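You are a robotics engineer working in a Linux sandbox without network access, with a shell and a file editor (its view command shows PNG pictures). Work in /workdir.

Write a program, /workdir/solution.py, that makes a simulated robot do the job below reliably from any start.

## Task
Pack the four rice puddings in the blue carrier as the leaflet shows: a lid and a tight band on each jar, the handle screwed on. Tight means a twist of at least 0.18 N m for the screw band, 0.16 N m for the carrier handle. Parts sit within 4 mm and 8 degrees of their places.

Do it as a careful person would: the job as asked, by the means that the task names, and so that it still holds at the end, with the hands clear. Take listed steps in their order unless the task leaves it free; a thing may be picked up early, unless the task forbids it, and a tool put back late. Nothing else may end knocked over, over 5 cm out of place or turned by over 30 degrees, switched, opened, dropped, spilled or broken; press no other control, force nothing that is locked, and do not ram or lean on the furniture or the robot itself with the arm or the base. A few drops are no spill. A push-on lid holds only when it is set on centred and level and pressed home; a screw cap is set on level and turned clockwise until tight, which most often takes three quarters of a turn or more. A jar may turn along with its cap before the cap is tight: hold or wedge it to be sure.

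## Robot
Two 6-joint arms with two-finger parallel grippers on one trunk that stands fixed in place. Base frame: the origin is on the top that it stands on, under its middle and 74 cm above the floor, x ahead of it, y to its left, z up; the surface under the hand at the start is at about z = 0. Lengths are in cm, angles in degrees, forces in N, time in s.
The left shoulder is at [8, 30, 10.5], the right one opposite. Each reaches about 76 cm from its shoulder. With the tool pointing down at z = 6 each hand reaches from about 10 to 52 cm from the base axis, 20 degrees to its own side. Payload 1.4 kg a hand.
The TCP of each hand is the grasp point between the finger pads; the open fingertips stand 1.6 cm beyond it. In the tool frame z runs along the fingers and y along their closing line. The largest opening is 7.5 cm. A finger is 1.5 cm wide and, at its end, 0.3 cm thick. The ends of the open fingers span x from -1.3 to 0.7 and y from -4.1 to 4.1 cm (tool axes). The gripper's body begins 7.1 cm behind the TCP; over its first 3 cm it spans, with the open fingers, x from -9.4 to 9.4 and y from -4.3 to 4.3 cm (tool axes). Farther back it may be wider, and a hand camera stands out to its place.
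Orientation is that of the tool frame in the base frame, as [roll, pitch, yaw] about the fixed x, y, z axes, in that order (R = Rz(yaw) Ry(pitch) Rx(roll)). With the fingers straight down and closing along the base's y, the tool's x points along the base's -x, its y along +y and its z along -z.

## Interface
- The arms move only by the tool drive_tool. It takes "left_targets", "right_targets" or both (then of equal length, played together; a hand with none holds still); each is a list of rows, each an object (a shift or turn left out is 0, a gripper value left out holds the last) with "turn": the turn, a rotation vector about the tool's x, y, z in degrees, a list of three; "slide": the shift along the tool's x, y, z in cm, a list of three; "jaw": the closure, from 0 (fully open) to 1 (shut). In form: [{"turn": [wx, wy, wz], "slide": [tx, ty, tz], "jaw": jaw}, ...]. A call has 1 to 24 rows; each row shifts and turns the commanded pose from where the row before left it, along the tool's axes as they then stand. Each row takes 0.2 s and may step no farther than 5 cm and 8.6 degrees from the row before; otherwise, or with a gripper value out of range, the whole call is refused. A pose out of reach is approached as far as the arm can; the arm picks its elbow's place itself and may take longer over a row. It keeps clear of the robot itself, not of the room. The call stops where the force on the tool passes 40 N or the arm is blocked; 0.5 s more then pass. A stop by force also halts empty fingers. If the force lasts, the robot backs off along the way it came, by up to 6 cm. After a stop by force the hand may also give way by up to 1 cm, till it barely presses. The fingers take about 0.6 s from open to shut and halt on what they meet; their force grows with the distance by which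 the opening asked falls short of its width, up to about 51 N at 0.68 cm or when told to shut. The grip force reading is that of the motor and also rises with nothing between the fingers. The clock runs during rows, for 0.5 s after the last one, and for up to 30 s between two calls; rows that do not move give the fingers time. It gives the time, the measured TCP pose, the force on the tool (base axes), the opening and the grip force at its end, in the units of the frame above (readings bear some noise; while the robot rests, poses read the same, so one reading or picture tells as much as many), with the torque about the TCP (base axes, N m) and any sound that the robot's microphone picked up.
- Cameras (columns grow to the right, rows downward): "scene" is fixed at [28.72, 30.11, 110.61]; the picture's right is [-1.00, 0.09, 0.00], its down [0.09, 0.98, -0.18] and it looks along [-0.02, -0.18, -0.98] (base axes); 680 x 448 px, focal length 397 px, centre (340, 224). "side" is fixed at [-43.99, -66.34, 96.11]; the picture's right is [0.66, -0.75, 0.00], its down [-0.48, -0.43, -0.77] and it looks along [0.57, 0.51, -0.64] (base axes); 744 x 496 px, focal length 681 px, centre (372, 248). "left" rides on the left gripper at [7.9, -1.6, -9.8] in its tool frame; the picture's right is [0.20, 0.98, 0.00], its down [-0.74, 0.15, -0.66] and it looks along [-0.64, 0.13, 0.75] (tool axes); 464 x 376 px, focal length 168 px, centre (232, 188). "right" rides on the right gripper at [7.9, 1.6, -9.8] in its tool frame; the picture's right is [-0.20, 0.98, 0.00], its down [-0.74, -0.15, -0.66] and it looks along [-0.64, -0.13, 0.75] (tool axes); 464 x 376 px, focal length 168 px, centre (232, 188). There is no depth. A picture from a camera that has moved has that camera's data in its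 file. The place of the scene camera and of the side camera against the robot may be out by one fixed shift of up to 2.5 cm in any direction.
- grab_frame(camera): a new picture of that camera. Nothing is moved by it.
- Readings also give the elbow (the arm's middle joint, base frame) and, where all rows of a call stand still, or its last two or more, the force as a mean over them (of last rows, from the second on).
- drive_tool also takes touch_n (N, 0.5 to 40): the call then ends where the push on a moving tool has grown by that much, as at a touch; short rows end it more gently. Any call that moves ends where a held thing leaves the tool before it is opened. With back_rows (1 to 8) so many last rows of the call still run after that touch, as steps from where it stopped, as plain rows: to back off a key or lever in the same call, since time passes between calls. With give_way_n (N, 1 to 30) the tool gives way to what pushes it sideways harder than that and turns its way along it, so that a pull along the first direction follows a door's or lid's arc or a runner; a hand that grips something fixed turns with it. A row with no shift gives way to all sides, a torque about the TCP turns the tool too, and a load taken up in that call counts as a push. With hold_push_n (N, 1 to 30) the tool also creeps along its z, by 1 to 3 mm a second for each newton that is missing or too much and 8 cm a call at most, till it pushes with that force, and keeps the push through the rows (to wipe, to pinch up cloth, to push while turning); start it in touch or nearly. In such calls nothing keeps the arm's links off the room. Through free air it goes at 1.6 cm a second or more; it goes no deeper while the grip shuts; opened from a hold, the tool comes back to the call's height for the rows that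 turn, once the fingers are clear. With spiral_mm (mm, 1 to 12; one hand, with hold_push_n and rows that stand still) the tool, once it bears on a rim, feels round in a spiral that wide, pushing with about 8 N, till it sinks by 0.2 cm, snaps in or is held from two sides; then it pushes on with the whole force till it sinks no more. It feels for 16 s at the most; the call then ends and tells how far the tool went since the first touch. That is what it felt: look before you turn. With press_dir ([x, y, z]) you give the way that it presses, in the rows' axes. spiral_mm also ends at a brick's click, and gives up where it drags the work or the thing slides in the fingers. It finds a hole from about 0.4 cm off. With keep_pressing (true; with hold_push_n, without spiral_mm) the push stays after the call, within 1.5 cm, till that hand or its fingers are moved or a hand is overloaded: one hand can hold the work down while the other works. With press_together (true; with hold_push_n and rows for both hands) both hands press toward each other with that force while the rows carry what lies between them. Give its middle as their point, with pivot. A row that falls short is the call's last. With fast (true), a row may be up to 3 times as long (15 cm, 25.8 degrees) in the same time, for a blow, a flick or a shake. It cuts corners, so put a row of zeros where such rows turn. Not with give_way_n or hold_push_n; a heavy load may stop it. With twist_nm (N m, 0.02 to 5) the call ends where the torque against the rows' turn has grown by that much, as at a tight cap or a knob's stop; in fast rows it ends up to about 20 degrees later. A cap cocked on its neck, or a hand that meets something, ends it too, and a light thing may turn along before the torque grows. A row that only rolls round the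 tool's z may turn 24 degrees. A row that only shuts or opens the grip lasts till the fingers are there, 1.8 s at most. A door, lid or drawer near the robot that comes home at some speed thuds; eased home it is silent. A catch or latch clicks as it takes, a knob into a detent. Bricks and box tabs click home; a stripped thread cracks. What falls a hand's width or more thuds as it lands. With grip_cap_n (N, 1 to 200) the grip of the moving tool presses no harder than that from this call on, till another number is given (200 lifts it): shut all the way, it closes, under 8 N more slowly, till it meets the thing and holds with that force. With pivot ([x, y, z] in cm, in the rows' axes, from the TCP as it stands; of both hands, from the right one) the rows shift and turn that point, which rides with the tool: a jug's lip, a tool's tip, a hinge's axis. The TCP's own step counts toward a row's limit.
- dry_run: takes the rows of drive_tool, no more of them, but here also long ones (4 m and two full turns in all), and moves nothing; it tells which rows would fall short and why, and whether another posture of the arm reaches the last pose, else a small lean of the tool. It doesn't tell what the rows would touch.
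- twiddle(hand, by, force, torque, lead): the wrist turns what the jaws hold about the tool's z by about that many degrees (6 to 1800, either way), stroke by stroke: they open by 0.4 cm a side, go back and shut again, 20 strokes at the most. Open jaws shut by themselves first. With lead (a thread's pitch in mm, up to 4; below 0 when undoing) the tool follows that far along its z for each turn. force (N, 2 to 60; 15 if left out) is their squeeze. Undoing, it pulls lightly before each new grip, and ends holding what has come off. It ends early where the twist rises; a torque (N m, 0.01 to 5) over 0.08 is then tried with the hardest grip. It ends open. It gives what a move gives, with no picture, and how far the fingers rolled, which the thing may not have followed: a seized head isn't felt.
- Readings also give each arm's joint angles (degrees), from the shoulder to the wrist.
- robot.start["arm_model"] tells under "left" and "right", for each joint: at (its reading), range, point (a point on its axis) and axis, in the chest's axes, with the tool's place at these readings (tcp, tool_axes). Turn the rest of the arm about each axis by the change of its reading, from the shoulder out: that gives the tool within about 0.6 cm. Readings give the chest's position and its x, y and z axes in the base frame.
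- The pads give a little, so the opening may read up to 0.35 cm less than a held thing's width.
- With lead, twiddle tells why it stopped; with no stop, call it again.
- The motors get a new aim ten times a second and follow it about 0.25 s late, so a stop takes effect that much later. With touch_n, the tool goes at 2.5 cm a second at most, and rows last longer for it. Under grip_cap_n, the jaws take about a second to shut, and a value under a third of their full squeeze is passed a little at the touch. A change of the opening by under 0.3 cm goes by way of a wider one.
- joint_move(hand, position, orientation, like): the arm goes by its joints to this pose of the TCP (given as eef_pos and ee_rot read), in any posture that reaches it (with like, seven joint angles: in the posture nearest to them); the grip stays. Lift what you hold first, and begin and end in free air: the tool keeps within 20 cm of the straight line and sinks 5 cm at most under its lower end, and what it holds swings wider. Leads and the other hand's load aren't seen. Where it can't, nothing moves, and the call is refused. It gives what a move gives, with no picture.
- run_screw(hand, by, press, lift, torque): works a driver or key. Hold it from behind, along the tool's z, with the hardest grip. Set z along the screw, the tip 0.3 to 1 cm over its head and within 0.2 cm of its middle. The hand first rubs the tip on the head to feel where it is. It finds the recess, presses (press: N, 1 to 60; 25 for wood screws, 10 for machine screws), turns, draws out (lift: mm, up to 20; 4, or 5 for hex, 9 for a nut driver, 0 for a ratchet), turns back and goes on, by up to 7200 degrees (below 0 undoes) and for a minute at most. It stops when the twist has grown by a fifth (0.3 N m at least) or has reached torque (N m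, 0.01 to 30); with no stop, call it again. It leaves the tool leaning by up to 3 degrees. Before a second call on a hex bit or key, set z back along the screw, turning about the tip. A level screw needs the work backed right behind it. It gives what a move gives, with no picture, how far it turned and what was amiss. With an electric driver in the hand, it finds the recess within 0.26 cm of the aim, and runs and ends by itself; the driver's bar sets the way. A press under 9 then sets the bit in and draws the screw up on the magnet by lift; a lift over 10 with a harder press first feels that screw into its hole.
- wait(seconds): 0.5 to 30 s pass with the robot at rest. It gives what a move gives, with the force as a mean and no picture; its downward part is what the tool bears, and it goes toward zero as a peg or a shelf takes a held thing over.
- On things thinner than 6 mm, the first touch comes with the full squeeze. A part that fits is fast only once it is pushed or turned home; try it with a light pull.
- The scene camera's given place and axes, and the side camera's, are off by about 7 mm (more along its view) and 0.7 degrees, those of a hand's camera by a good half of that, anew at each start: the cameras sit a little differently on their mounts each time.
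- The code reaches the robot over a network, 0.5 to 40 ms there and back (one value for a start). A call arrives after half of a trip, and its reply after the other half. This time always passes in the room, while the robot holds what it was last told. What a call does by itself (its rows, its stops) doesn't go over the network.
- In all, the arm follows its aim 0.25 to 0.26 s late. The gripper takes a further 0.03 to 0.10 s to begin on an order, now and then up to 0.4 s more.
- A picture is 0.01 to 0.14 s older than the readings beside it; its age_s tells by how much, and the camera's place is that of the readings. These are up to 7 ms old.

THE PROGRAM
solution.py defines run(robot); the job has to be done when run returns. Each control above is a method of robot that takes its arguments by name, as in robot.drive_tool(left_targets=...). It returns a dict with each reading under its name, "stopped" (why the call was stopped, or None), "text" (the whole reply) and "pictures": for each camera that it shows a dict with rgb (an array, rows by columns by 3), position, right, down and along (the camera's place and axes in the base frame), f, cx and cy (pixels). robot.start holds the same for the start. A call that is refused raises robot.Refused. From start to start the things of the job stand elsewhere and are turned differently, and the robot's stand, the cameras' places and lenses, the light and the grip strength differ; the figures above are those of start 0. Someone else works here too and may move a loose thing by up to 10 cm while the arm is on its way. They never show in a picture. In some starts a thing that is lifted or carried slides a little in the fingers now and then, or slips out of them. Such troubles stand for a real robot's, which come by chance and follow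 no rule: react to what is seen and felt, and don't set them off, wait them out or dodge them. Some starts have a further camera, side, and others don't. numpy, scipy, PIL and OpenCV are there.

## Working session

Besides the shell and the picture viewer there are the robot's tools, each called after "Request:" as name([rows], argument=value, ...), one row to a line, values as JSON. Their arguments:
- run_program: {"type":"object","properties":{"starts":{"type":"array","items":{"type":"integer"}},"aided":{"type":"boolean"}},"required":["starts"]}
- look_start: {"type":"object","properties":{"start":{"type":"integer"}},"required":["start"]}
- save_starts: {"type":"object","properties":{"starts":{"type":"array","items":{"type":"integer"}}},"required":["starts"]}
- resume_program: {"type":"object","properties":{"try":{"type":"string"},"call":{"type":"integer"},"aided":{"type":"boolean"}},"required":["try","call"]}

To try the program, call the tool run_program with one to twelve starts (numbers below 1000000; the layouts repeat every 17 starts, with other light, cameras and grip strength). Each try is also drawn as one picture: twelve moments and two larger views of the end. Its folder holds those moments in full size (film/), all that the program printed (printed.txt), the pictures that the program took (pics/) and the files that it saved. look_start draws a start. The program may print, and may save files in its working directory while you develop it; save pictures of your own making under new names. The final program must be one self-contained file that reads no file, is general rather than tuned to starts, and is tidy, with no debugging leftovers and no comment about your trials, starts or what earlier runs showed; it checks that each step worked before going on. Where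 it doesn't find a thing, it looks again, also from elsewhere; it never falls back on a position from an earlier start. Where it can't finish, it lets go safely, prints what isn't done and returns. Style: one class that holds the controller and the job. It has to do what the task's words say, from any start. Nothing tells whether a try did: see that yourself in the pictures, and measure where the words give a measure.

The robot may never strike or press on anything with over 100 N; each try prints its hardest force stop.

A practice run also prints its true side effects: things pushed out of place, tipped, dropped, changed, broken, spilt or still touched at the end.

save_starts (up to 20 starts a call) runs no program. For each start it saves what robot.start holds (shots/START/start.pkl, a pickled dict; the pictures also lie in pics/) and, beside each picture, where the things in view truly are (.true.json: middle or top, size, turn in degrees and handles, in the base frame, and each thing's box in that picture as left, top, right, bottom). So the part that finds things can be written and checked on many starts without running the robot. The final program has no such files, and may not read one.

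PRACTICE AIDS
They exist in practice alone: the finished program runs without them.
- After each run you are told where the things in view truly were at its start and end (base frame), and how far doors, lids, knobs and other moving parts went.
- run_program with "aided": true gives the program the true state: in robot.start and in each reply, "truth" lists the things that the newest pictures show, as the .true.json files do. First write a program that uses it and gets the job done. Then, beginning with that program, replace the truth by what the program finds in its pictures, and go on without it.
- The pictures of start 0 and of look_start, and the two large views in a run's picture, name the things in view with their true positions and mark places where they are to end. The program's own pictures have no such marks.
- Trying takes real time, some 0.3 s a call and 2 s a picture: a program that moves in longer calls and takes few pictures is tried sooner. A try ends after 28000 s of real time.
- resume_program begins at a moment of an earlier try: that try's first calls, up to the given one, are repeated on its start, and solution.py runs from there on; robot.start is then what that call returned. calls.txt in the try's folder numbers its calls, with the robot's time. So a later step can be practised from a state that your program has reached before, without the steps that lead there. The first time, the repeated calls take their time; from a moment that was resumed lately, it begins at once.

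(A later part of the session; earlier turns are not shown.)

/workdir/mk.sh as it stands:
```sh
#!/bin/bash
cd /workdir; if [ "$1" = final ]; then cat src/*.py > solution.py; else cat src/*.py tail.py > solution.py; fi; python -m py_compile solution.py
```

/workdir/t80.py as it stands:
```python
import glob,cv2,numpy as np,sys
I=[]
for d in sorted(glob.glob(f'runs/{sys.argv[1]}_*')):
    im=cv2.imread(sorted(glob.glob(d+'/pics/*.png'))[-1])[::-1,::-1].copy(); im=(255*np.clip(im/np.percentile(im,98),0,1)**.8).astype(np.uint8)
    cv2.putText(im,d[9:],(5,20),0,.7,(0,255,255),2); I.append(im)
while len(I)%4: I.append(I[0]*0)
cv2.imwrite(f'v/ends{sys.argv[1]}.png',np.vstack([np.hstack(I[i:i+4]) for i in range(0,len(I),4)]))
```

View /workdir/v/ends035.png

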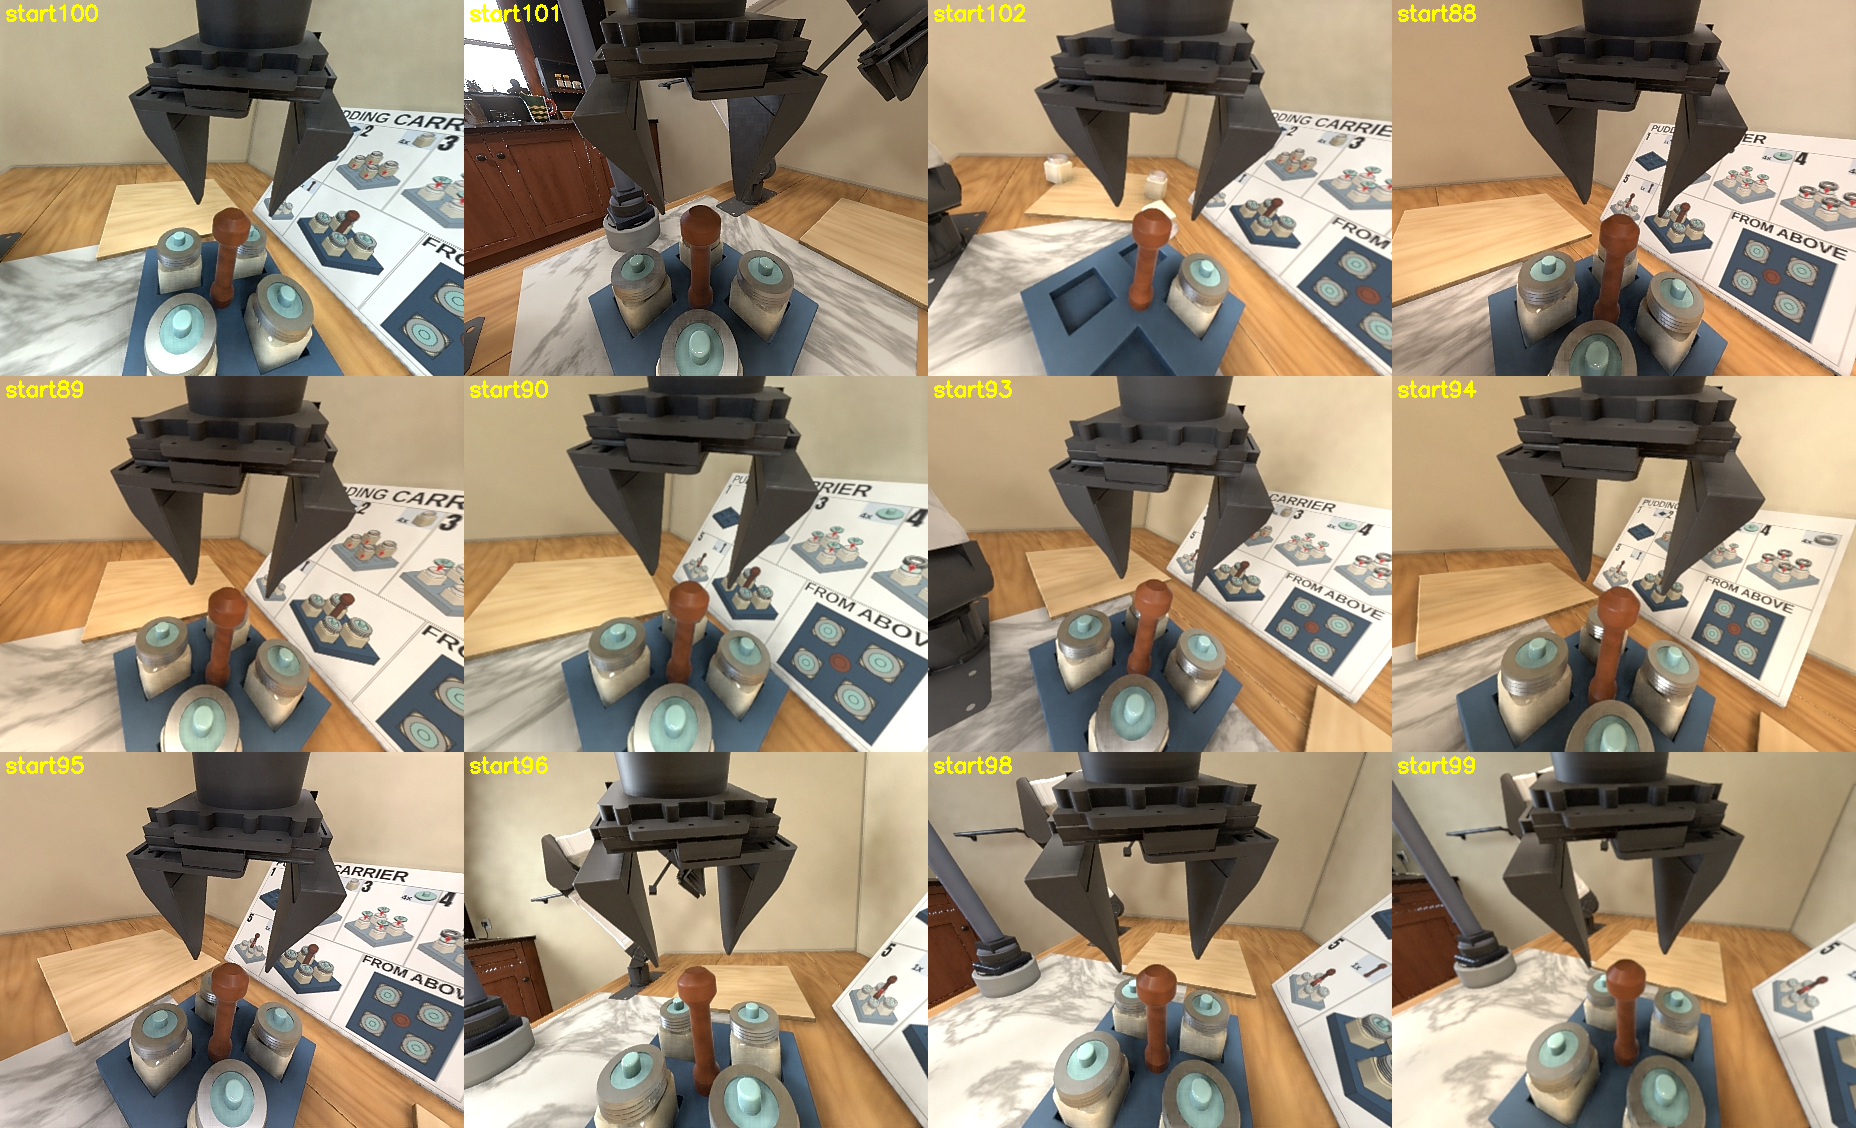

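```bash
cd /workdir && cat > t86.py <<'E'
import glob,cv2,numpy as np,sys
I=[]
for r in sys.argv[2:]:
    P=sorted(glob.glob(f'runs/{r}/pics/*.png'))
    for p in (P[-7],P[-6],P[-4],P[-2]):
        im=cv2.imread(p)[::-1,::-1].copy(); im=(255*np.clip(im/np.percentile(im,98),0,1)**.8).astype(np.uint8)
        cv2.putText(im,r[9:]+' '+p.split('/')[-1][:3],(5,20),0,.7,(0,255,255),2); I.append(im)
cv2.imwrite(f'v/{sys.argv[1]}.png',np.vstack([np.hstack(I[i:i+4]) for i in range(0,len(I),4)]))
E
python t86.py lids035 035_start90 035_start101 037_start102
```

```text
(no output)
```

View /workdir/v/lids035.png

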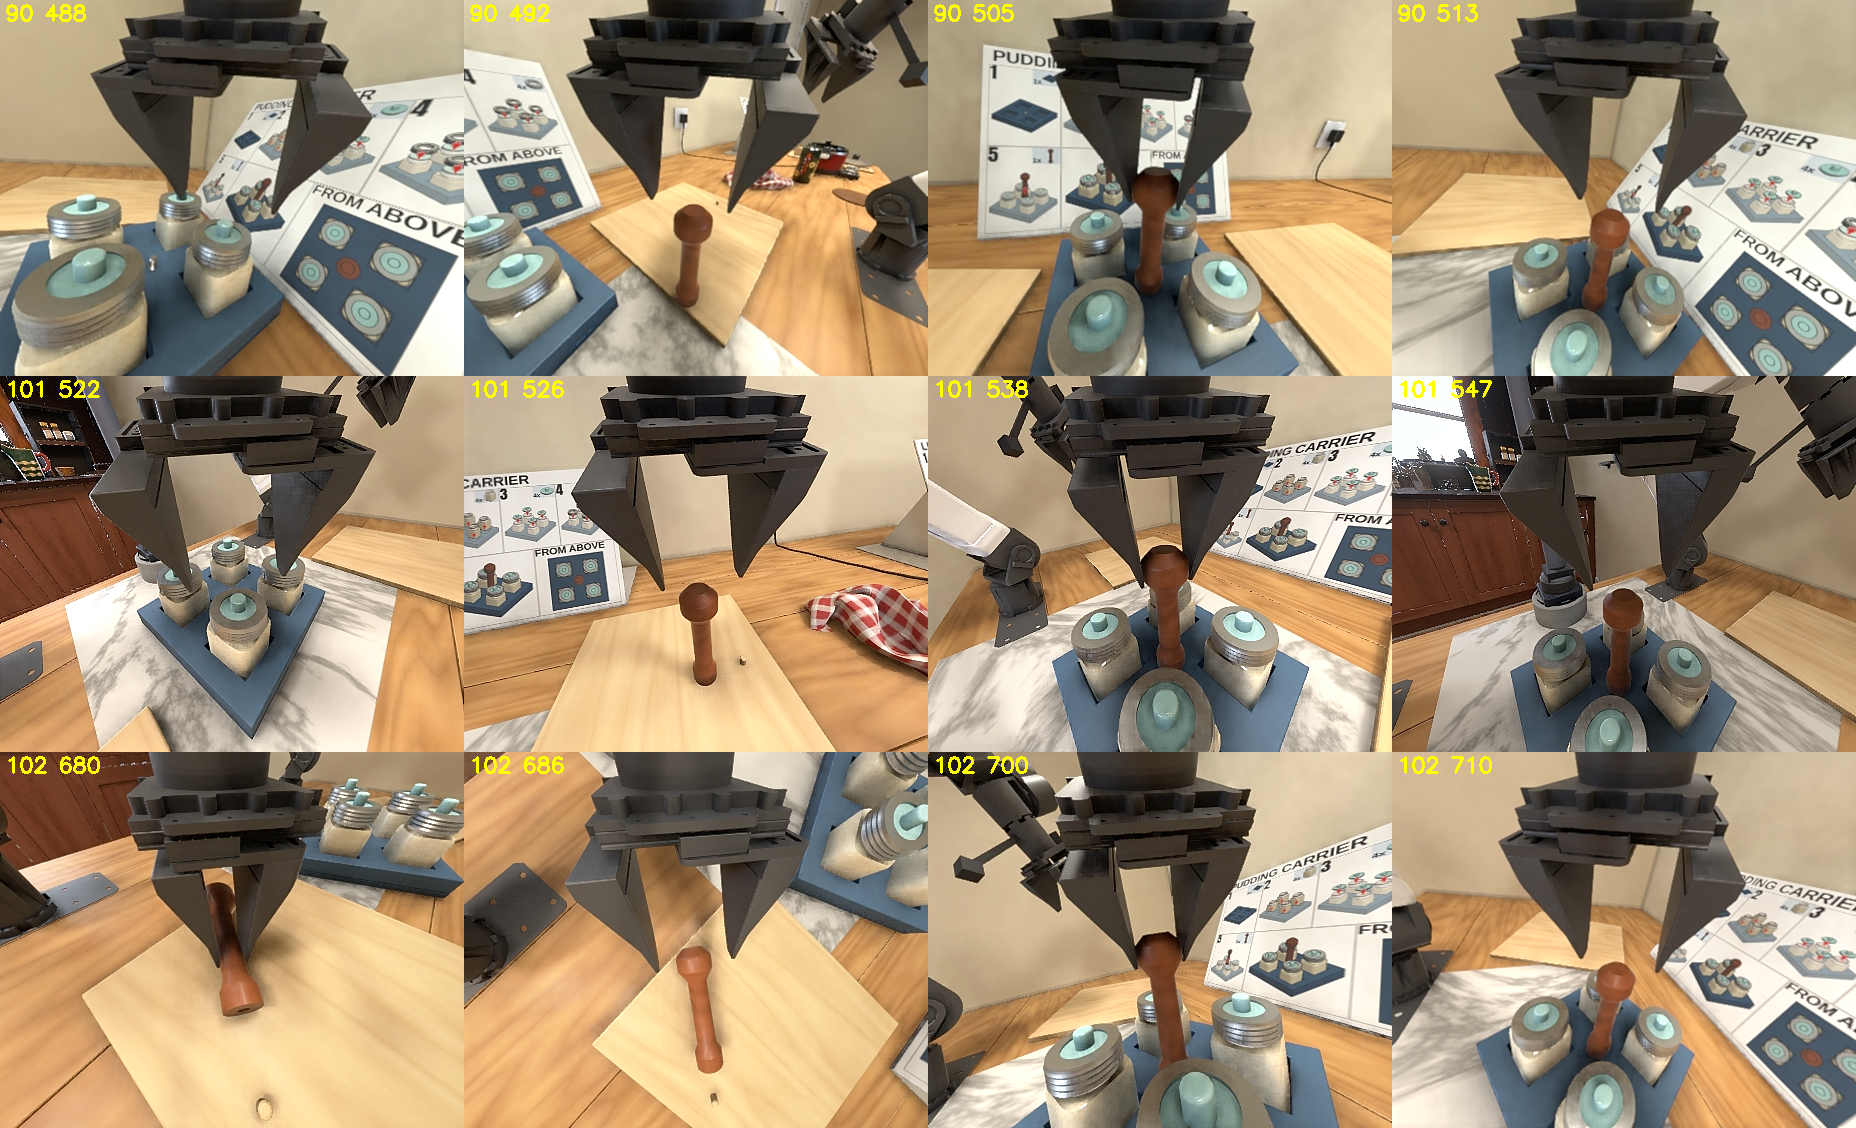

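```bash
cd /workdir && ./mk.sh final && cp solution.py final_038.py && rm -rf src_038 && cp -r src src_038
```

```text
(no output)
```

Request:
run_program(starts=[103,104,105,106,107,108,109,110,111,112,113,119])

```text
start 103: the program ran to its end; ended at 837 s after 530 calls; force stops 0; side effects: none; picture: runs/038_start103/film.png
truly, at the start (base frame, cm): jar carrier middle [40.5, 5.9, 2.0], turned 8.0 degrees; pudding jar middle [35.6, 44.1, 4.3], turned 66.0 degrees; pudding jar lid middle [48.4, -9.5, 1.1], turned -29.0 degrees; pudding jar middle [18.2, 21.3, 3.8], turned 98.0 degrees; pudding jar lid middle [18.4, 0.1, 1.1], turned 30.0 degrees; pudding jar middle [19.9, 32.6, 4.0], turned 55.0 degrees; pudding jar lid middle [39.9, -42.5, 1.1], turned -117.0 degrees; pudding jar middle [51.4, 38.6, 4.0], turned -16.0 degrees; pudding jar lid middle [30.7, -10.4, 1.1], turned 92.0 degrees; screw band middle [46.0, -26.0, 1.8], turned 90.0 degrees; screw band middle [38.9, -12.2, 1.6], turned 172.0 degrees; screw band middle [54.4, -24.1, 0.8], turned 113.0 degrees; screw band middle [23.4, -34.9, 1.8], turned -115.0 degrees; carrier handle middle [22.2, -10.2, 6.1], turned -152.0 degrees; pudding board middle [35.6, 33.0, 0.5], turned -93.0 degrees; lid board middle [35.5, -26.0, 1.0], turned -90.0 degrees
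truly, at the end (base frame, cm): jar carrier middle [40.5, 5.9, 2.0], turned 8.0 degrees; pudding jar middle [45.7, 2.0, 4.3], turned 8.0 degrees; pudding jar lid middle [45.7, 2.0, 8.1], turned -19.0 degrees; pudding jar middle [44.3, 11.1, 4.3], turned 96.0 degrees; pudding jar lid middle [35.2, 9.8, 8.1], turned 63.0 degrees; pudding jar middle [35.2, 9.8, 4.3], turned -80.0 degrees; pudding jar lid middle [36.5, 0.6, 8.1], turned -49.0 degrees; pudding jar middle [36.5, 0.7, 4.3], turned -80.0 degrees; pudding jar lid middle [44.3, 11.0, 8.1], turned 141.0 degrees; screw band middle [45.7, 2.0, 7.4], turned 31.0 degrees; screw band middle [35.2, 9.8, 7.4], turned 53.0 degrees; screw band middle [44.3, 11.1, 7.4], turned 67.0 degrees; screw band middle [36.5, 0.7, 7.4], turned -134.0 degrees; carrier handle middle [40.5, 5.9, 8.9], turned -111.0 degrees; pudding board middle [35.6, 33.0, 0.5], turned -93.0 degrees; napkin middle [34.5, -57.9, 2.1], its own corners [[37.2, -50.3, 0.1], [42.2, -58.4, 0.1], [32.9, -69.1, 0.1], [26.0, -62.7, 0.1]], 27% lying open

start 104: the program ran to its end; ended at 897 s after 551 calls; force stops 0; side effects: none; picture: runs/038_start104/film.png
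truly, at the start (base frame, cm): jar carrier middle [40.6, 10.7, 2.0], turned -12.0 degrees; pudding jar middle [29.2, 56.4, 4.0], turned -43.0 degrees; pudding jar lid middle [37.9, -9.3, 2.1], turned -112.0 degrees; pudding jar middle [37.1, 29.5, 4.3], turned 57.0 degrees; pudding jar lid middle [17.2, -3.7, 1.1], turned -179.0 degrees; pudding jar middle [25.6, 45.9, 4.3], turned 178.0 degrees; pudding jar lid middle [27.4, -23.9, 2.1], turned 142.0 degrees; pudding jar middle [23.8, 21.2, 3.3], turned 24.0 degrees; pudding jar lid middle [45.5, -16.2, 2.1], turned -25.0 degrees; screw band middle [55.3, -15.5, 0.8], turned -15.0 degrees; screw band middle [31.2, -33.3, 0.8], turned -158.0 degrees; screw band middle [47.5, -24.8, 1.8], turned 118.0 degrees; screw band middle [20.0, 10.9, 0.8], turned 107.0 degrees; carrier handle middle [16.3, -18.5, 6.1], turned -56.0 degrees; pudding board middle [35.5, 42.0, 0.5], turned -90.0 degrees; lid board middle [35.5, -16.0, 1.0], turned -90.0 degrees
truly, at the end (base frame, cm): jar carrier middle [40.6, 10.7, 2.0], turned -12.0 degrees; pudding jar middle [44.1, 5.2, 4.3], turned -103.0 degrees; pudding jar lid middle [44.1, 5.2, 8.1], turned -98.0 degrees; pudding jar middle [46.1, 14.2, 4.3], turned 78.0 degrees; pudding jar lid middle [37.1, 16.3, 8.1], turned -132.0 degrees; pudding jar middle [37.1, 16.2, 4.3], turned 77.0 degrees; pudding jar lid middle [46.0, 14.1, 8.1], turned -166.0 degrees; pudding jar middle [35.1, 7.1, 4.3], turned -12.0 degrees; pudding jar lid middle [35.1, 7.1, 8.1], turned 6.0 degrees; screw band middle [37.1, 16.2, 7.4], turned -103.0 degrees; screw band middle [46.1, 14.2, 7.4], turned -126.0 degrees; screw band middle [35.1, 7.1, 7.4], turned 56.0 degrees; screw band middle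 [44.1, 5.2, 7.4], turned 21.0 degrees; carrier handle middle [40.6, 10.7, 8.9], turned -9.0 degrees; napkin middle [34.5, -47.9, 2.1], its own corners [[37.2, -40.3, 0.1], [42.2, -48.4, 0.1], [32.9, -59.1, 0.1], [26.0, -52.7, 0.1]], 27% lying open; pudding board middle [35.5, 42.0, 0.5], turned -90.0 degrees

start 105: the program ran to its end; ended at 864 s after 529 calls; force stops 0; side effects: none; picture: runs/038_start105/film.png
truly, at the start (base frame, cm): jar carrier middle [36.7, 3.5, 2.0], turned -97.0 degrees; pudding jar middle [47.2, 31.4, 4.3], turned -89.0 degrees; pudding jar lid middle [39.0, -15.0, 2.1], turned -167.0 degrees; pudding jar middle [28.7, 43.8, 4.3], turned -26.0 degrees; pudding jar lid middle [33.8, -22.3, 2.1], turned 54.0 degrees; pudding jar middle [38.3, 18.7, 4.1], turned 39.0 degrees; pudding jar lid middle [34.6, -31.3, 2.1], turned 69.0 degrees; pudding jar middle [48.6, 43.1, 4.3], turned -42.0 degrees; pudding jar lid middle [21.9, -4.8, 1.1], turned -179.0 degrees; screw band middle [47.8, -27.0, 1.8], turned -171.0 degrees; screw band middle [44.5, -40.0, 1.8], turned 111.0 degrees; screw band middle [26.3, -37.1, 1.8], turned 122.0 degrees; screw band middle [24.7, -26.5, 1.8], turned 86.0 degrees; carrier handle middle [16.3, -18.6, 1.6], turned 175.0 degrees; pudding board middle [34.3, 33.3, 0.5], turned -94.0 degrees; lid board middle [35.1, -27.3, 1.0], turned -94.0 degrees
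truly, at the end (base frame, cm): jar carrier middle [36.7, 3.5, 2.0], turned -97.0 degrees; pudding jar middle [40.6, -1.7, 4.3], turned -97.0 degrees; pudding jar lid middle [41.7, 7.5, 8.1], turned -132.0 degrees; pudding jar middle [31.6, -0.5, 4.3], turned -95.0 degrees; pudding jar lid middle [31.6, -0.6, 8.1], turned 93.0 degrees; pudding jar middle [32.7, 8.7, 4.3], turned 83.0 degrees; pudding jar lid middle [40.6, -1.7, 8.1], turned 105.0 degrees; pudding jar middle [41.8, 7.4, 4.3], turned -96.0 degrees; pudding jar lid middle [32.7, 8.6, 8.1], turned -142.0 degrees; screw band middle [40.6, -1.7, 7.4], turned 91.0 degrees; screw band middle [31.6, -0.5, 7.4], turned 85.0 degrees; screw band middle [32.7, 8.7, 7.4], turned 116.0 degrees; screw band middle [41.8, 7.4, 7.4], turned 56.0 degrees; carrier handle middle [36.7, 3.5, 8.9], turned 28.0 degrees; pudding board middle [34.3, 33.3, 0.5], turned -94.0 degrees; lid board middle [35.1, -27.3, 1.0], turned -94.0 degrees

start 106: the program ran to its end; ended at 953 s after 581 calls; force stops 0; side effects: none; picture: runs/038_start106/film.png
truly, at the start (base frame, cm): jar carrier middle [38.8, 16.3, 2.0], turned -80.0 degrees; pudding jar middle [47.7, 35.0, 4.3], turned -110.0 degrees; pudding jar lid middle [42.1, -5.4, 2.1], turned 15.0 degrees; pudding jar middle [20.3, 18.7, 3.3], turned -177.0 degrees; pudding jar lid middle [53.2, -21.5, 1.1], turned -174.0 degrees; pudding jar middle [26.0, 34.9, 4.3], turned 93.0 degrees; pudding jar lid middle [28.8, -30.9, 1.3], turned 34.0 degrees; pudding jar middle [19.9, 26.9, 3.3], turned 30.0 degrees; pudding jar lid middle [17.5, -10.9, 1.1], turned 138.0 degrees; screw band middle [44.2, -27.3, 1.8], turned 83.0 degrees; screw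 band middle [32.9, -16.4, 1.8], turned -99.0 degrees; screw band middle [17.2, 9.5, 0.8], turned -38.0 degrees; screw band middle [20.7, -1.9, 1.3], turned 36.0 degrees; carrier handle middle [32.6, 1.3, 6.1], turned -140.0 degrees; pudding board middle [37.3, 42.1, 0.5], turned -91.0 degrees; lid board middle [35.5, -16.0, 1.0], turned -90.0 degrees
truly, at the end (base frame, cm): jar carrier middle [38.8, 16.3, 2.0], turned -80.0 degrees; pudding jar middle [44.1, 12.6, 4.3], turned -80.0 degrees; pudding jar lid middle [35.1, 10.9, 8.1], turned 1.0 degrees; pudding jar middle [42.5, 21.7, 4.3], turned -79.0 degrees; pudding jar lid middle [44.0, 12.6, 8.1], turned -116.0 degrees; pudding jar middle [35.1, 11.0, 4.3], turned 102.0 degrees; pudding jar lid middle [42.5, 21.7, 8.1], turned 139.0 degrees; pudding jar middle [33.5, 20.0, 4.3], turned 10.0 degrees; pudding jar lid middle [33.5, 19.9, 8.1], turned -167.0 degrees; screw band middle [42.5, 21.7, 7.4], turned 102.0 degrees; screw band middle [44.1, 12.6, 7.4], turned -163.0 degrees; screw band middle [35.1, 11.0, 7.4], turned -117.0 degrees; screw band middle [33.5, 20.0, 7.4], turned -26.0 degrees; carrier handle middle [38.8, 16.3, 8.9], turned -116.0 degrees; napkin middle [34.5, -47.9, 2.1], its own corners [[37.2, -40.3, 0.1], [42.2, -48.4, 0.1], [32.9, -59.1, 0.1], [26.0, -52.7, 0.1]], 27% lying open; daisy pitcher middle [22.5, -59.8, 6.0], turned -90.0 degrees
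Looking again: the lid is not where it was.

start 107: the program ran to its end; ended at 920 s after 552 calls; force stops 0; side effects: none; picture: runs/038_start107/film.png
truly, at the start (base frame, cm): jar carrier middle [41.1, 11.8, 2.0], turned 7.0 degrees; pudding jar middle [36.3, 39.5, 4.3], turned -9.0 degrees; pudding jar lid middle [29.3, -31.3, 1.1], turned -154.0 degrees; pudding jar middle [22.2, 46.9, 4.3], turned 172.0 degrees; pudding jar lid middle [37.2, -4.0, 2.1], turned 61.0 degrees; pudding jar middle [22.0, 38.9, 4.3], turned -123.0 degrees; pudding jar lid middle [15.7, 7.9, 1.1], turned 165.0 degrees; pudding jar middle [17.1, 29.7, 3.9], turned -153.0 degrees; pudding jar lid middle [21.2, -0.2, 1.1], turned 164.0 degrees; screw band middle [55.5, -13.9, 0.8], turned -117.0 degrees; screw band middle [24.9, 9.3, 0.8], turned -164.0 degrees; screw band middle [16.0, -11.7, 0.8], turned -159.0 degrees; screw band middle [34.9, -13.1, 1.8], turned 78.0 degrees; carrier handle middle [27.4, -4.3, 7.1], turned 179.0 degrees; pudding board middle [34.7, 39.0, 0.5], turned -99.0 degrees; lid board middle [35.5, -16.0, 1.0], turned -90.0 degrees
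truly, at the end (base frame, cm): jar carrier middle [41.1, 11.8, 2.0], turned 7.0 degrees; pudding jar middle [46.2, 7.8, 4.3], turned 7.0 degrees; pudding jar lid middle [46.3, 7.8, 8.1], turned -150.0 degrees; pudding jar middle [37.1, 6.7, 4.3], turned 95.0 degrees; pudding jar lid middle [45.1, 16.8, 8.1], turned 84.0 degrees; pudding jar middle [45.1, 16.9, 4.3], turned -174.0 degrees; pudding jar lid middle [37.1, 6.7, 8.1], turned -162.0 degrees; pudding jar middle [36.0, 15.8, 4.3], turned -81.0 degrees; pudding jar lid middle [36.0, 15.8, 8.1], turned -172.0 degrees; screw band middle [46.2, 7.8, 7.4], turned 153.0 degrees; screw band middle [45.1, 16.9, 7.4], turned 114.0 degrees; screw band middle [37.1, 6.7, 7.4], turned 137.0 degrees; screw band middle [36.0, 15.8, 7.4], turned 43.0 degrees; carrier handle middle [41.1, 11.8, 8.9], turned -142.0 degrees; napkin middle [34.5, -47.9, 2.1], its own corners [[37.2, -40.3, 0.1], [42.2, -48.4, 0.1], [32.9, -59.1, 0.1], [26.0, -52.7, 0.1]], 27% lying open; pudding board middle [34.7, 39.0, 0.5], turned -99.0 degrees
Looking again: there is no way to set the jar down as it is held.

start 108: the program ran to its end; ended at 865 s after 514 calls; force stops 0; side effects: none; picture: runs/038_start108/film.png
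truly, at the start (base frame, cm): jar carrier middle [37.8, -3.8, 2.0], turned 99.0 degrees; pudding jar middle [30.4, 14.0, 4.3], turned -91.0 degrees; pudding jar lid middle [26.7, -48.5, 2.1], turned -15.0 degrees; pudding jar middle [25.1, 37.7, 3.8], turned 54.0 degrees; pudding jar lid middle [35.7, -19.9, 1.1], turned -166.0 degrees; pudding jar middle [37.4, 35.8, 4.3], turned 109.0 degrees; pudding jar lid middle [23.5, -25.6, 2.1], turned 25.0 degrees; pudding jar middle [48.2, 25.2, 4.3], turned 126.0 degrees; pudding jar lid middle [21.6, -8.4, 1.1], turned 100.0 degrees; screw band middle [55.2, -36.3, 0.8], turned 159.0 degrees; screw band middle [38.3, -35.5, 1.8], turned 92.0 degrees; screw band middle [42.9, -50.7, 1.3], turned -170.0 degrees; screw band middle [21.9, -39.0, 1.8], turned 161.0 degrees; carrier handle middle [33.1, -48.4, 7.1], turned 16.0 degrees; pudding board middle [34.7, 22.9, 0.5], turned -84.0 degrees; napkin middle [34.5, -67.9, 2.1], its own corners [[37.2, -60.3, 0.1], [42.2, -68.4, 0.1], [32.9, -79.1, 0.1], [26.0, -72.7, 0.1]], 27% lying open
truly, at the end (base frame, cm): jar carrier middle [37.8, -3.8, 2.0], turned 99.0 degrees; pudding jar middle [41.7, 1.5, 4.3], turned -170.0 degrees; pudding jar lid middle [41.6, 1.5, 8.1], turned 8.0 degrees; pudding jar middle [32.5, 0.0, 4.3], turned -80.0 degrees; pudding jar lid middle [32.5, -0.1, 8.1], turned -136.0 degrees; pudding jar middle [34.0, -9.1, 4.3], turned 10.0 degrees; pudding jar lid middle [43.1, -7.6, 8.1], turned 79.0 degrees; pudding jar middle [43.1, -7.7, 4.3], turned 11.0 degrees; pudding jar lid middle [34.0, -9.1, 8.1], turned 82.0 degrees; screw band middle [41.7, 1.5, 7.4], turned 110.0 degrees; screw band middle [43.1, -7.7, 7.4], turned 36.0 degrees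; screw band middle [32.5, 0.0, 7.4], turned -143.0 degrees; screw band middle [34.0, -9.1, 7.4], turned 164.0 degrees; carrier handle middle [37.8, -3.8, 8.9], turned 91.0 degrees; lid board middle [34.8, -35.7, 1.0], turned -88.0 degrees; pudding board middle [34.7, 22.9, 0.5], turned -84.0 degrees

start 109: the program ran to its end; ended at 878 s after 541 calls; force stops 0; side effects: none; picture: runs/038_start109/film.png
truly, at the start (base frame, cm): jar carrier middle [38.2, 21.4, 2.0], turned -62.0 degrees; pudding jar middle [22.8, 64.6, 4.3], turned 39.0 degrees; pudding jar lid middle [34.8, -21.4, 1.1], turned 101.0 degrees; pudding jar middle [21.0, 50.7, 4.3], turned 118.0 degrees; pudding jar lid middle [47.9, -11.1, 2.1], turned 71.0 degrees; pudding jar middle [37.2, 49.7, 4.3], turned 32.0 degrees; pudding jar lid middle [20.9, 19.5, 1.1], turned 27.0 degrees; pudding jar middle [15.7, 43.4, 3.8], turned -25.0 degrees; pudding jar lid middle [42.7, -20.0, 1.7], turned -128.0 degrees; screw band middle [26.9, -18.9, 1.8], turned 168.0 degrees; screw band middle [16.5, -3.9, 0.8], turned 110.0 degrees; screw band middle [20.5, 10.9, 0.8], turned -110.0 degrees; screw band middle [19.1, -13.4, 1.3], turned -95.0 degrees; carrier handle middle [37.6, -10.9, 7.1], turned 5.0 degrees; napkin middle [34.5, -37.9, 2.1], its own corners [[37.2, -30.3, 0.1], [42.2, -38.4, 0.1], [32.9, -49.1, 0.1], [26.0, -42.7, 0.1]], 27% lying open; pudding carrier leaflet middle [62.9, 20.7, 13.3], turned -91.0 degrees
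truly, at the end (base frame, cm): jar carrier middle [38.2, 21.4, 2.0], turned -62.0 degrees; pudding jar middle [40.1, 27.6, 4.3], turned 28.0 degrees; pudding jar lid middle [36.2, 15.2, 8.1], turned 126.0 degrees; pudding jar middle [36.3, 15.2, 4.3], turned 28.0 degrees; pudding jar lid middle [44.4, 19.6, 8.1], turned 98.0 degrees; pudding jar middle [44.4, 19.5, 4.3], turned 30.0 degrees; pudding jar lid middle [40.1, 27.6, 8.1], turned 29.0 degrees; pudding jar middle [31.9, 23.3, 4.3], turned -151.0 degrees; pudding jar lid middle [31.9, 23.2, 8.1], turned -49.0 degrees; screw band middle [36.3, 15.2, 7.4], turned 89.0 degrees; screw band middle [31.9, 23.3, 7.4], turned 60.0 degrees; screw band middle [44.4, 19.5, 7.4], turned 175.0 degrees; screw band middle [40.1, 27.6, 7.4], turned -134.0 degrees; carrier handle middle [38.2, 21.4, 8.9], turned 49.0 degrees; daisy pitcher middle [22.5, -49.8, 6.0], turned -90.0 degrees; napkin middle [34.5, -37.9, 2.1], its own corners [[37.2, -30.3, 0.1], [42.2, -38.4, 0.1], [32.9, -49.1, 0.1], [26.0, -42.7, 0.1]], 27% lying open

start 110: the program ran to its end; ended at 986 s after 586 calls; force stops 0; side effects: none; picture: runs/038_start110/film.png
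truly, at the start (base frame, cm): jar carrier middle [22.8, 13.6, 2.0], turned 91.0 degrees; pudding jar middle [14.4, 32.9, 3.9], turned 106.0 degrees; pudding jar lid middle [35.5, -22.7, 2.1], turned 115.0 degrees; pudding jar middle [30.8, 33.6, 4.3], turned 148.0 degrees; pudding jar lid middle [42.6, -28.3, 2.1], turned -111.0 degrees; pudding jar middle [16.8, 52.9, 4.3], turned 101.0 degrees; pudding jar lid middle [38.3, -2.0, 1.7], turned 0.0 degrees; pudding jar middle [39.0, 22.4, 3.3], turned 144.0 degrees; pudding jar lid middle [29.6, -13.7, 2.1], turned 169.0 degrees; screw band middle [48.6, -13.5, 0.8], turned -19.0 degrees; screw band middle [37.5, 4.5, 0.8], turned 12.0 degrees; screw band middle [22.4, -30.6, 1.4], turned -180.0 degrees; screw band middle [11.6, -8.1, 0.8], turned 153.0 degrees; carrier handle middle [35.3, -37.6, 1.7], turned -180.0 degrees; pudding board middle [30.5, 42.0, 0.5], turned -90.0 degrees; lid board middle [30.5, -16.0, 1.0], turned -90.0 degrees
truly, at the end (base frame, cm): jar carrier middle [22.8, 13.6, 2.0], turned 91.0 degrees; pudding jar middle [18.1, 18.2, 4.3], turned 91.0 degrees; pudding jar lid middle [27.5, 9.1, 8.1], turned 173.0 degrees; pudding jar middle [27.5, 9.1, 4.3], turned -177.0 degrees; pudding jar lid middle [18.0, 18.2, 8.1], turned -28.0 degrees; pudding jar middle [18.3, 8.9, 4.3], turned -88.0 degrees; pudding jar lid middle [27.3, 18.3, 8.1], turned 65.0 degrees; pudding jar middle [27.3, 18.3, 4.3], turned -178.0 degrees; pudding jar lid middle [18.3, 8.9, 8.1], turned -162.0 degrees; screw band middle [18.1, 18.2, 7.4], turned -60.0 degrees; screw band middle [27.3, 18.3, 7.4], turned -127.0 degrees; screw band middle [18.3, 8.9, 7.4], turned -173.0 degrees; screw band middle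 [27.5, 9.1, 7.4], turned 92.0 degrees; carrier handle middle [22.8, 13.6, 8.9], turned 0.0 degrees; napkin middle [29.4, -48.1, 1.9], its own corners [[32.3, -39.8, 0.1], [37.3, -48.4, 0.1], [27.9, -59.1, 0.1], [21.0, -52.7, 0.1]], 26% lying open; pudding board middle [30.5, 42.0, 0.5], turned -90.0 degrees
Looking again: there is no way to set the jar down as it is held.

start 111: the program ran to its end; ended at 837 s after 524 calls; force stops 0; side effects: none; picture: runs/038_start111/film.png
truly, at the start (base frame, cm): jar carrier middle [34.4, 5.4, 2.0], turned -86.0 degrees; pudding jar middle [47.5, 44.3, 4.3], turned -101.0 degrees; pudding jar lid middle [47.4, -12.7, 2.1], turned -54.0 degrees; pudding jar middle [38.4, 49.4, 4.3], turned 70.0 degrees; pudding jar lid middle [17.4, -9.4, 1.1], turned -145.0 degrees; pudding jar middle [22.4, 29.4, 4.3], turned 84.0 degrees; pudding jar lid middle [38.7, -10.2, 2.1], turned 24.0 degrees; pudding jar middle [42.0, 24.1, 4.3], turned -19.0 degrees; pudding jar lid middle [17.2, -1.9, 1.1], turned 5.0 degrees; screw band middle [15.6, -21.9, 0.8], turned 58.0 degrees; screw band middle [37.5, -23.5, 1.8], turned 75.0 degrees; screw band middle [24.0, -29.0, 1.8], turned 64.0 degrees; screw band middle [46.4, -30.8, 1.8], turned -64.0 degrees; carrier handle middle [49.9, -4.8, 6.1], turned -98.0 degrees; pudding board middle [35.5, 37.0, 0.5], turned -90.0 degrees; lid board middle [35.5, -21.0, 1.0], turned -90.0 degrees
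truly, at the end (base frame, cm): jar carrier middle [34.4, 5.4, 2.0], turned -86.0 degrees; pudding jar middle [30.1, 0.5, 4.3], turned -84.0 degrees; pudding jar lid middle [29.5, 9.7, 8.1], turned -63.0 degrees; pudding jar middle [38.6, 10.3, 4.3], turned 4.0 degrees; pudding jar lid middle [38.6, 10.3, 8.1], turned -114.0 degrees; pudding jar middle [29.4, 9.7, 4.3], turned 5.0 degrees; pudding jar lid middle [39.2, 1.2, 8.1], turned 23.0 degrees; pudding jar middle [39.3, 1.1, 4.3], turned 5.0 degrees; pudding jar lid middle [30.1, 0.5, 8.1], turned -7.0 degrees; screw band middle [38.6, 10.3, 7.4], turned 43.0 degrees; screw band middle [39.3, 1.1, 7.4], turned -57.0 degrees; screw band middle [29.4, 9.7, 7.4], turned 47.0 degrees; screw band middle [30.1, 0.5, 7.4], turned -122.0 degrees; carrier handle middle [34.4, 5.4, 8.9], turned -76.0 degrees; napkin middle [34.5, -52.9, 2.1], its own corners [[37.2, -45.3, 0.1], [42.2, -53.4, 0.1], [32.9, -64.1, 0.1], [26.0, -57.7, 0.1]], 27% lying open; pudding board middle [35.5, 37.0, 0.5], turned -90.0 degrees

start 112: the program ran to its end; ended at 1083 s after 688 calls; force stops 0; side effects: none; picture: runs/038_start112/film.png
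truly, at the start (base frame, cm): jar carrier middle [35.2, 6.1, 2.0], turned -83.0 degrees; pudding jar middle [36.7, 27.4, 4.3], turned 161.0 degrees; pudding jar lid middle [54.8, -27.4, 1.1], turned 149.0 degrees; pudding jar middle [28.7, 45.3, 4.3], turned -107.0 degrees; pudding jar lid middle [43.5, -13.2, 2.1], turned -55.0 degrees; pudding jar middle [17.8, 9.8, 3.3], turned 73.0 degrees; pudding jar lid middle [25.6, -17.1, 2.1], turned -69.0 degrees; pudding jar middle [26.5, 30.7, 4.3], turned 47.0 degrees; pudding jar lid middle [18.5, -24.9, 1.1], turned 82.0 degrees; screw band middle [29.3, -36.6, 1.8], turned -85.0 degrees; screw band middle [46.1, -21.5, 1.8], turned 8.0 degrees; screw band middle [43.1, -33.2, 1.8], turned 78.0 degrees; screw band middle [17.4, -14.9, 0.8], turned -148.0 degrees; carrier handle middle [33.5, -43.1, 6.1], turned -155.0 degrees; lid board middle [35.5, -26.0, 1.0], turned -90.0 degrees; pudding board middle [35.7, 34.1, 0.5], turned -84.0 degrees
truly, at the end (base frame, cm): jar carrier middle [35.1, 6.1, 2.0], turned -83.0 degrees; pudding jar middle [31.2, 0.9, 4.3], turned 97.0 degrees; pudding jar lid middle [40.3, 2.1, 8.1], turned -175.0 degrees; pudding jar middle [39.1, 11.3, 4.3], turned -173.0 degrees; pudding jar lid middle [30.0, 10.1, 8.1], turned -31.0 degrees; pudding jar middle [40.3, 2.2, 4.3], turned 8.0 degrees; pudding jar lid middle [31.2, 1.0, 8.1], turned -46.0 degrees; pudding jar middle [30.0, 10.1, 4.3], turned 100.0 degrees; pudding jar lid middle [39.1, 11.3, 8.1], turned 129.0 degrees; screw band middle [39.1, 11.3, 7.4], turned -95.0 degrees; screw band middle [31.2, 0.9, 7.4], turned -61.0 degrees; screw band middle [30.0, 10.1, 7.4], turned 35.0 degrees; screw band middle [40.3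, 2.2, 7.4], turned 37.0 degrees; carrier handle middle [35.1, 6.1, 8.9], turned -72.0 degrees; pudding board middle [35.7, 34.1, 0.5], turned -84.0 degrees; napkin middle [34.5, -57.9, 2.1], its own corners [[37.2, -50.3, 0.1], [42.2, -58.4, 0.1], [32.9, -69.1, 0.1], [26.0, -62.7, 0.1]], 27% lying open
Looking again: the lid is not where it was.
Looking again: the right hand was stopped on its way.
Looking again: the fingers missed the lid.

start 113: the program ran to its end; ended at 942 s after 569 calls; force stops 0; side effects: none; picture: runs/038_start113/film.png
truly, at the start (base frame, cm): jar carrier middle [35.5, 3.0, 2.0], turned -90.0 degrees; pudding jar middle [20.7, 11.4, 3.3], turned -116.0 degrees; pudding jar lid middle [48.9, -13.2, 2.1], turned -19.0 degrees; pudding jar middle [29.6, 46.9, 3.9], turned 93.0 degrees; pudding jar lid middle [55.3, -24.5, 1.1], turned 129.0 degrees; pudding jar middle [18.7, 37.2, 3.8], turned 144.0 degrees; pudding jar lid middle [39.1, -13.1, 2.1], turned 66.0 degrees; pudding jar middle [30.3, 23.6, 4.3], turned 8.0 degrees; pudding jar lid middle [17.4, -9.8, 1.1], turned -64.0 degrees; screw band middle [33.2, -30.4, 1.8], turned 60.0 degrees; screw band middle [15.6, -21.8, 0.8], turned -147.0 degrees; screw band middle [30.6, -15.3, 1.8], turned 88.0 degrees; screw band middle [24.2, -36.5, 1.8], turned -53.0 degrees; carrier handle middle [41.3, -47.1, 1.7], turned 4.0 degrees; pudding board middle [35.5, 32.0, 0.5], turned -90.0 degrees; lid board middle [35.5, -26.0, 1.0], turned -90.0 degrees
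truly, at the end (base frame, cm): jar carrier middle [35.5, 3.0, 2.0], turned -90.0 degrees; pudding jar middle [30.9, 7.6, 4.3], turned -88.0 degrees; pudding jar lid middle [30.9, -1.6, 8.1], turned 16.0 degrees; pudding jar middle [40.1, 7.6, 4.3], turned -1.0 degrees; pudding jar lid middle [40.1, -1.6, 8.1], turned 157.0 degrees; pudding jar middle [30.9, -1.6, 4.3], turned 2.0 degrees; pudding jar lid middle [40.1, 7.6, 8.1], turned 81.0 degrees; pudding jar middle [40.0, -1.6, 4.3], turned 0.0 degrees; pudding jar lid middle [30.9, 7.6, 8.1], turned -33.0 degrees; screw band middle [40.0, -1.6, 7.4], turned -11.0 degrees; screw band middle [40.1, 7.6, 7.4], turned -145.0 degrees; screw band middle [30.9, -1.6, 7.4], turned 15.0 degrees; screw band middle [30.9, 7.6, 7.4], turned -45.0 degrees; carrier handle middle [35.5, 3.0, 8.9], turned -144.0 degrees; pudding board middle [35.5, 32.0, 0.5], turned -90.0 degrees; napkin middle [34.5, -58.1, 2.0], its own corners [[37.8, -48.9, 0.1], [42.2, -58.4, 0.1], [33.0, -69.1, 0.1], [26.0, -62.7, 0.1]], 27% lying open
Looking again: the jar is not where it was.

start 119: the program ran to its end; ended at 871 s after 530 calls; force stops 0; side effects: none; picture: runs/038_start119/film.png
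truly, at the start (base frame, cm): jar carrier middle [30.3, 11.9, 2.0], turned 25.0 degrees; pudding jar middle [21.5, 51.1, 4.3], turned 44.0 degrees; pudding jar lid middle [45.8, -11.0, 2.1], turned 97.0 degrees; pudding jar middle [41.8, 41.2, 4.3], turned 89.0 degrees; pudding jar lid middle [43.7, -23.9, 2.1], turned 23.0 degrees; pudding jar middle [32.7, 53.4, 4.3], turned 130.0 degrees; pudding jar lid middle [48.0, 9.4, 1.1], turned 31.0 degrees; pudding jar middle [38.8, 31.4, 4.3], turned 103.0 degrees; pudding jar lid middle [20.6, -6.1, 1.8], turned -106.0 degrees; screw band middle [35.2, -6.1, 1.8], turned 111.0 degrees; screw band middle [53.9, -14.0, 0.8], turned -3.0 degrees; screw band middle [29.4, -23.3, 1.8], turned -87.0 degrees; screw band middle [16.1, -20.0, 0.8], turned 177.0 degrees; carrier handle middle [36.1, -38.2, 1.7], turned 2.0 degrees; pudding board middle [33.4, 43.4, 0.5], turned -112.0 degrees; lid board middle [35.5, -16.0, 1.0], turned -90.0 degrees
truly, at the end (base frame, cm): jar carrier middle [30.3, 11.8, 2.0], turned 25.0 degrees; pudding jar middle [32.6, 17.9, 4.3], turned -63.0 degrees; pudding jar lid middle [24.1, 14.2, 8.1], turned 133.0 degrees; pudding jar middle [24.2, 14.2, 4.3], turned 25.0 degrees; pudding jar lid middle [28.1, 5.8, 8.1], turned 69.0 degrees; pudding jar middle [36.4, 9.6, 4.3], turned 26.0 degrees; pudding jar lid middle [36.4, 9.6, 8.1], turned 34.0 degrees; pudding jar middle [28.1, 5.8, 4.3], turned 26.0 degrees; pudding jar lid middle [32.6, 18.0, 8.1], turned -45.0 degrees; screw band middle [28.1, 5.8, 7.4], turned 59.0 degrees; screw band middle [36.4, 9.6, 7.4], turned -71.0 degrees; screw band middle [24.2, 14.2, 7.4], turned -117.0 degrees; screw band middle [32.6, 17.9, 7.4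], turned -177.0 degrees; carrier handle middle [30.3, 11.8, 8.9], turned -164.0 degrees; napkin middle [34.4, -48.1, 2.0], its own corners [[37.3, -40.0, 0.1], [42.2, -48.4, 0.1], [32.9, -59.1, 0.1], [26.0, -52.5, 0.1]], 26% lying open; pudding board middle [33.4, 43.4, 0.5], turned -112.0 degrees
```

```bash
cd /workdir; for s in 107 110 112; do echo $s; awk '{printf "%s", substr($4,1,3)=="dry"?"?":(substr($4,1,3)=="gra"?"g":"d"); if (NR%100==0) printf "\n"}' runs/038_start$s/calls.txt; echo; done; python t80.py 038
```

```text
107
ddggdggdggdggdggdggdggdggdggdggdgggdgdgdgdgdgdgdgdgdgdgdggdgdgdgdgdgdgdgdgdgdgdg?dg?ddd?dgdddddddddg
?dg?dddd?dgddddddddg?dg?dddd?ddgdddddddg?dg?ddd?dgdddddgd?dgdddddd?ddggdggdggdggdggdggdggdggdggdggdg
g?dg?dddd?dgddddddddgd?dg?dddd?dgdddddgddg?dg?dddd?dgdddgddg?dg?ddd?dgdddgddg?dd?dg?ddd?dgdddgddg?dd
?dg?ddd?dgddddgdddg?ddgddddddddddddddddg?dg?ddd?dgdddddgdddg?ddgdddddddddddddddddddddg?dg?dddd?dgddd
gdddg?ddgddddddddddddddddg?dd?dg?dddd?dgdddgdddg?d?dgddddddddddddddddddddgd?dg?dddd?dgddddgdddg?dgdd
ddddddddddddddddddddddddddddddddddddddddddddddddgd?d
110
ddggdggdggdggdggdggdggdggdggdggdgggdgdgdgdgdgdgdgdgdgddgddggdgdgdgdgdgdgdgdgdgdgdg?dg?ddd?dgdddddddd
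dddg?dg?dg?dg?ddd?dgdddddddg?dg?ddd?dddgddddddddg?dg?ddd?dgdddddd?ddggdggdggdggdggdggdggdggdggdggdgg
?dg?ddd?ddgdddddddg?dd?dg?ddd?dgdddgddg?dg?ddd?dgdddddgddg?dd?dg?dddd?dgdddgddg?d?dg?ddd?ddgddddgddg
d?dg?ddd?ddgdddgdddg?ddgddddddddddddddddddddddg?ddd?dg?dddd?dgdddgddg?ddgdddddddddddddddddg?dg?ddd?d
gdddgddg?ddgddddddddddddddddg?d?dg?ddd?dgdddgdddg?d?dgddddddddddddddddddddddddddddddg?dd?dg?dddd?dgd
ddgddd?dg?ddd?ddgdddddgdddg?dd?dgdddddddddddddddddddddddddddddddddddddddddddddddddgd?d
112
ddggdggdggdggdggdggdggdggdggdggdgggdgdgdgdgdgdgdgdgdgdgddggddgdgdgdgdgdgdgdgdgdgdg?dg?dddd?dgddddddd
dg?d?dg?ddd?dgdddddddddg?dg?dddd?dgdddddddddg?dg?ddd?dgdddddddg?dd?dg?dddd?dgdddgddg?dg?ddd?dgdddgdd
g?dg?dddd?dgdddgddg?dd?dgd?ddddggdggdggdggdggdggdggdggdggdggdggd?dd?dddggdggdggdggdggdggdggdggdggdgg
dggd?????????????dg?dddd?dddggdggdggdggdggdggdggdggdggdggdggd?dg?ddd?dgdddgdd?dg?ddd?ddgdddddgddgd?d
g?ddd?dgdddgdddg?ddgddddddddddddddddddddddg?dg?dddd?dgdddgdddg?dd?dgddddddddddddddddddddddg?dg?dddd?
dgdddddgd?dgdddgdddg?dgddddddddddddddddddddg?d?dg?ddd?ddgdddddgdddg?d?dgdddddddddddddddddddddg?dd?dg
?dddd?ddgdddddddgd?dgdddgdddg?dd?dgdddddddddddddddddddddddddddddddddddddddddddddddddgd?d
```

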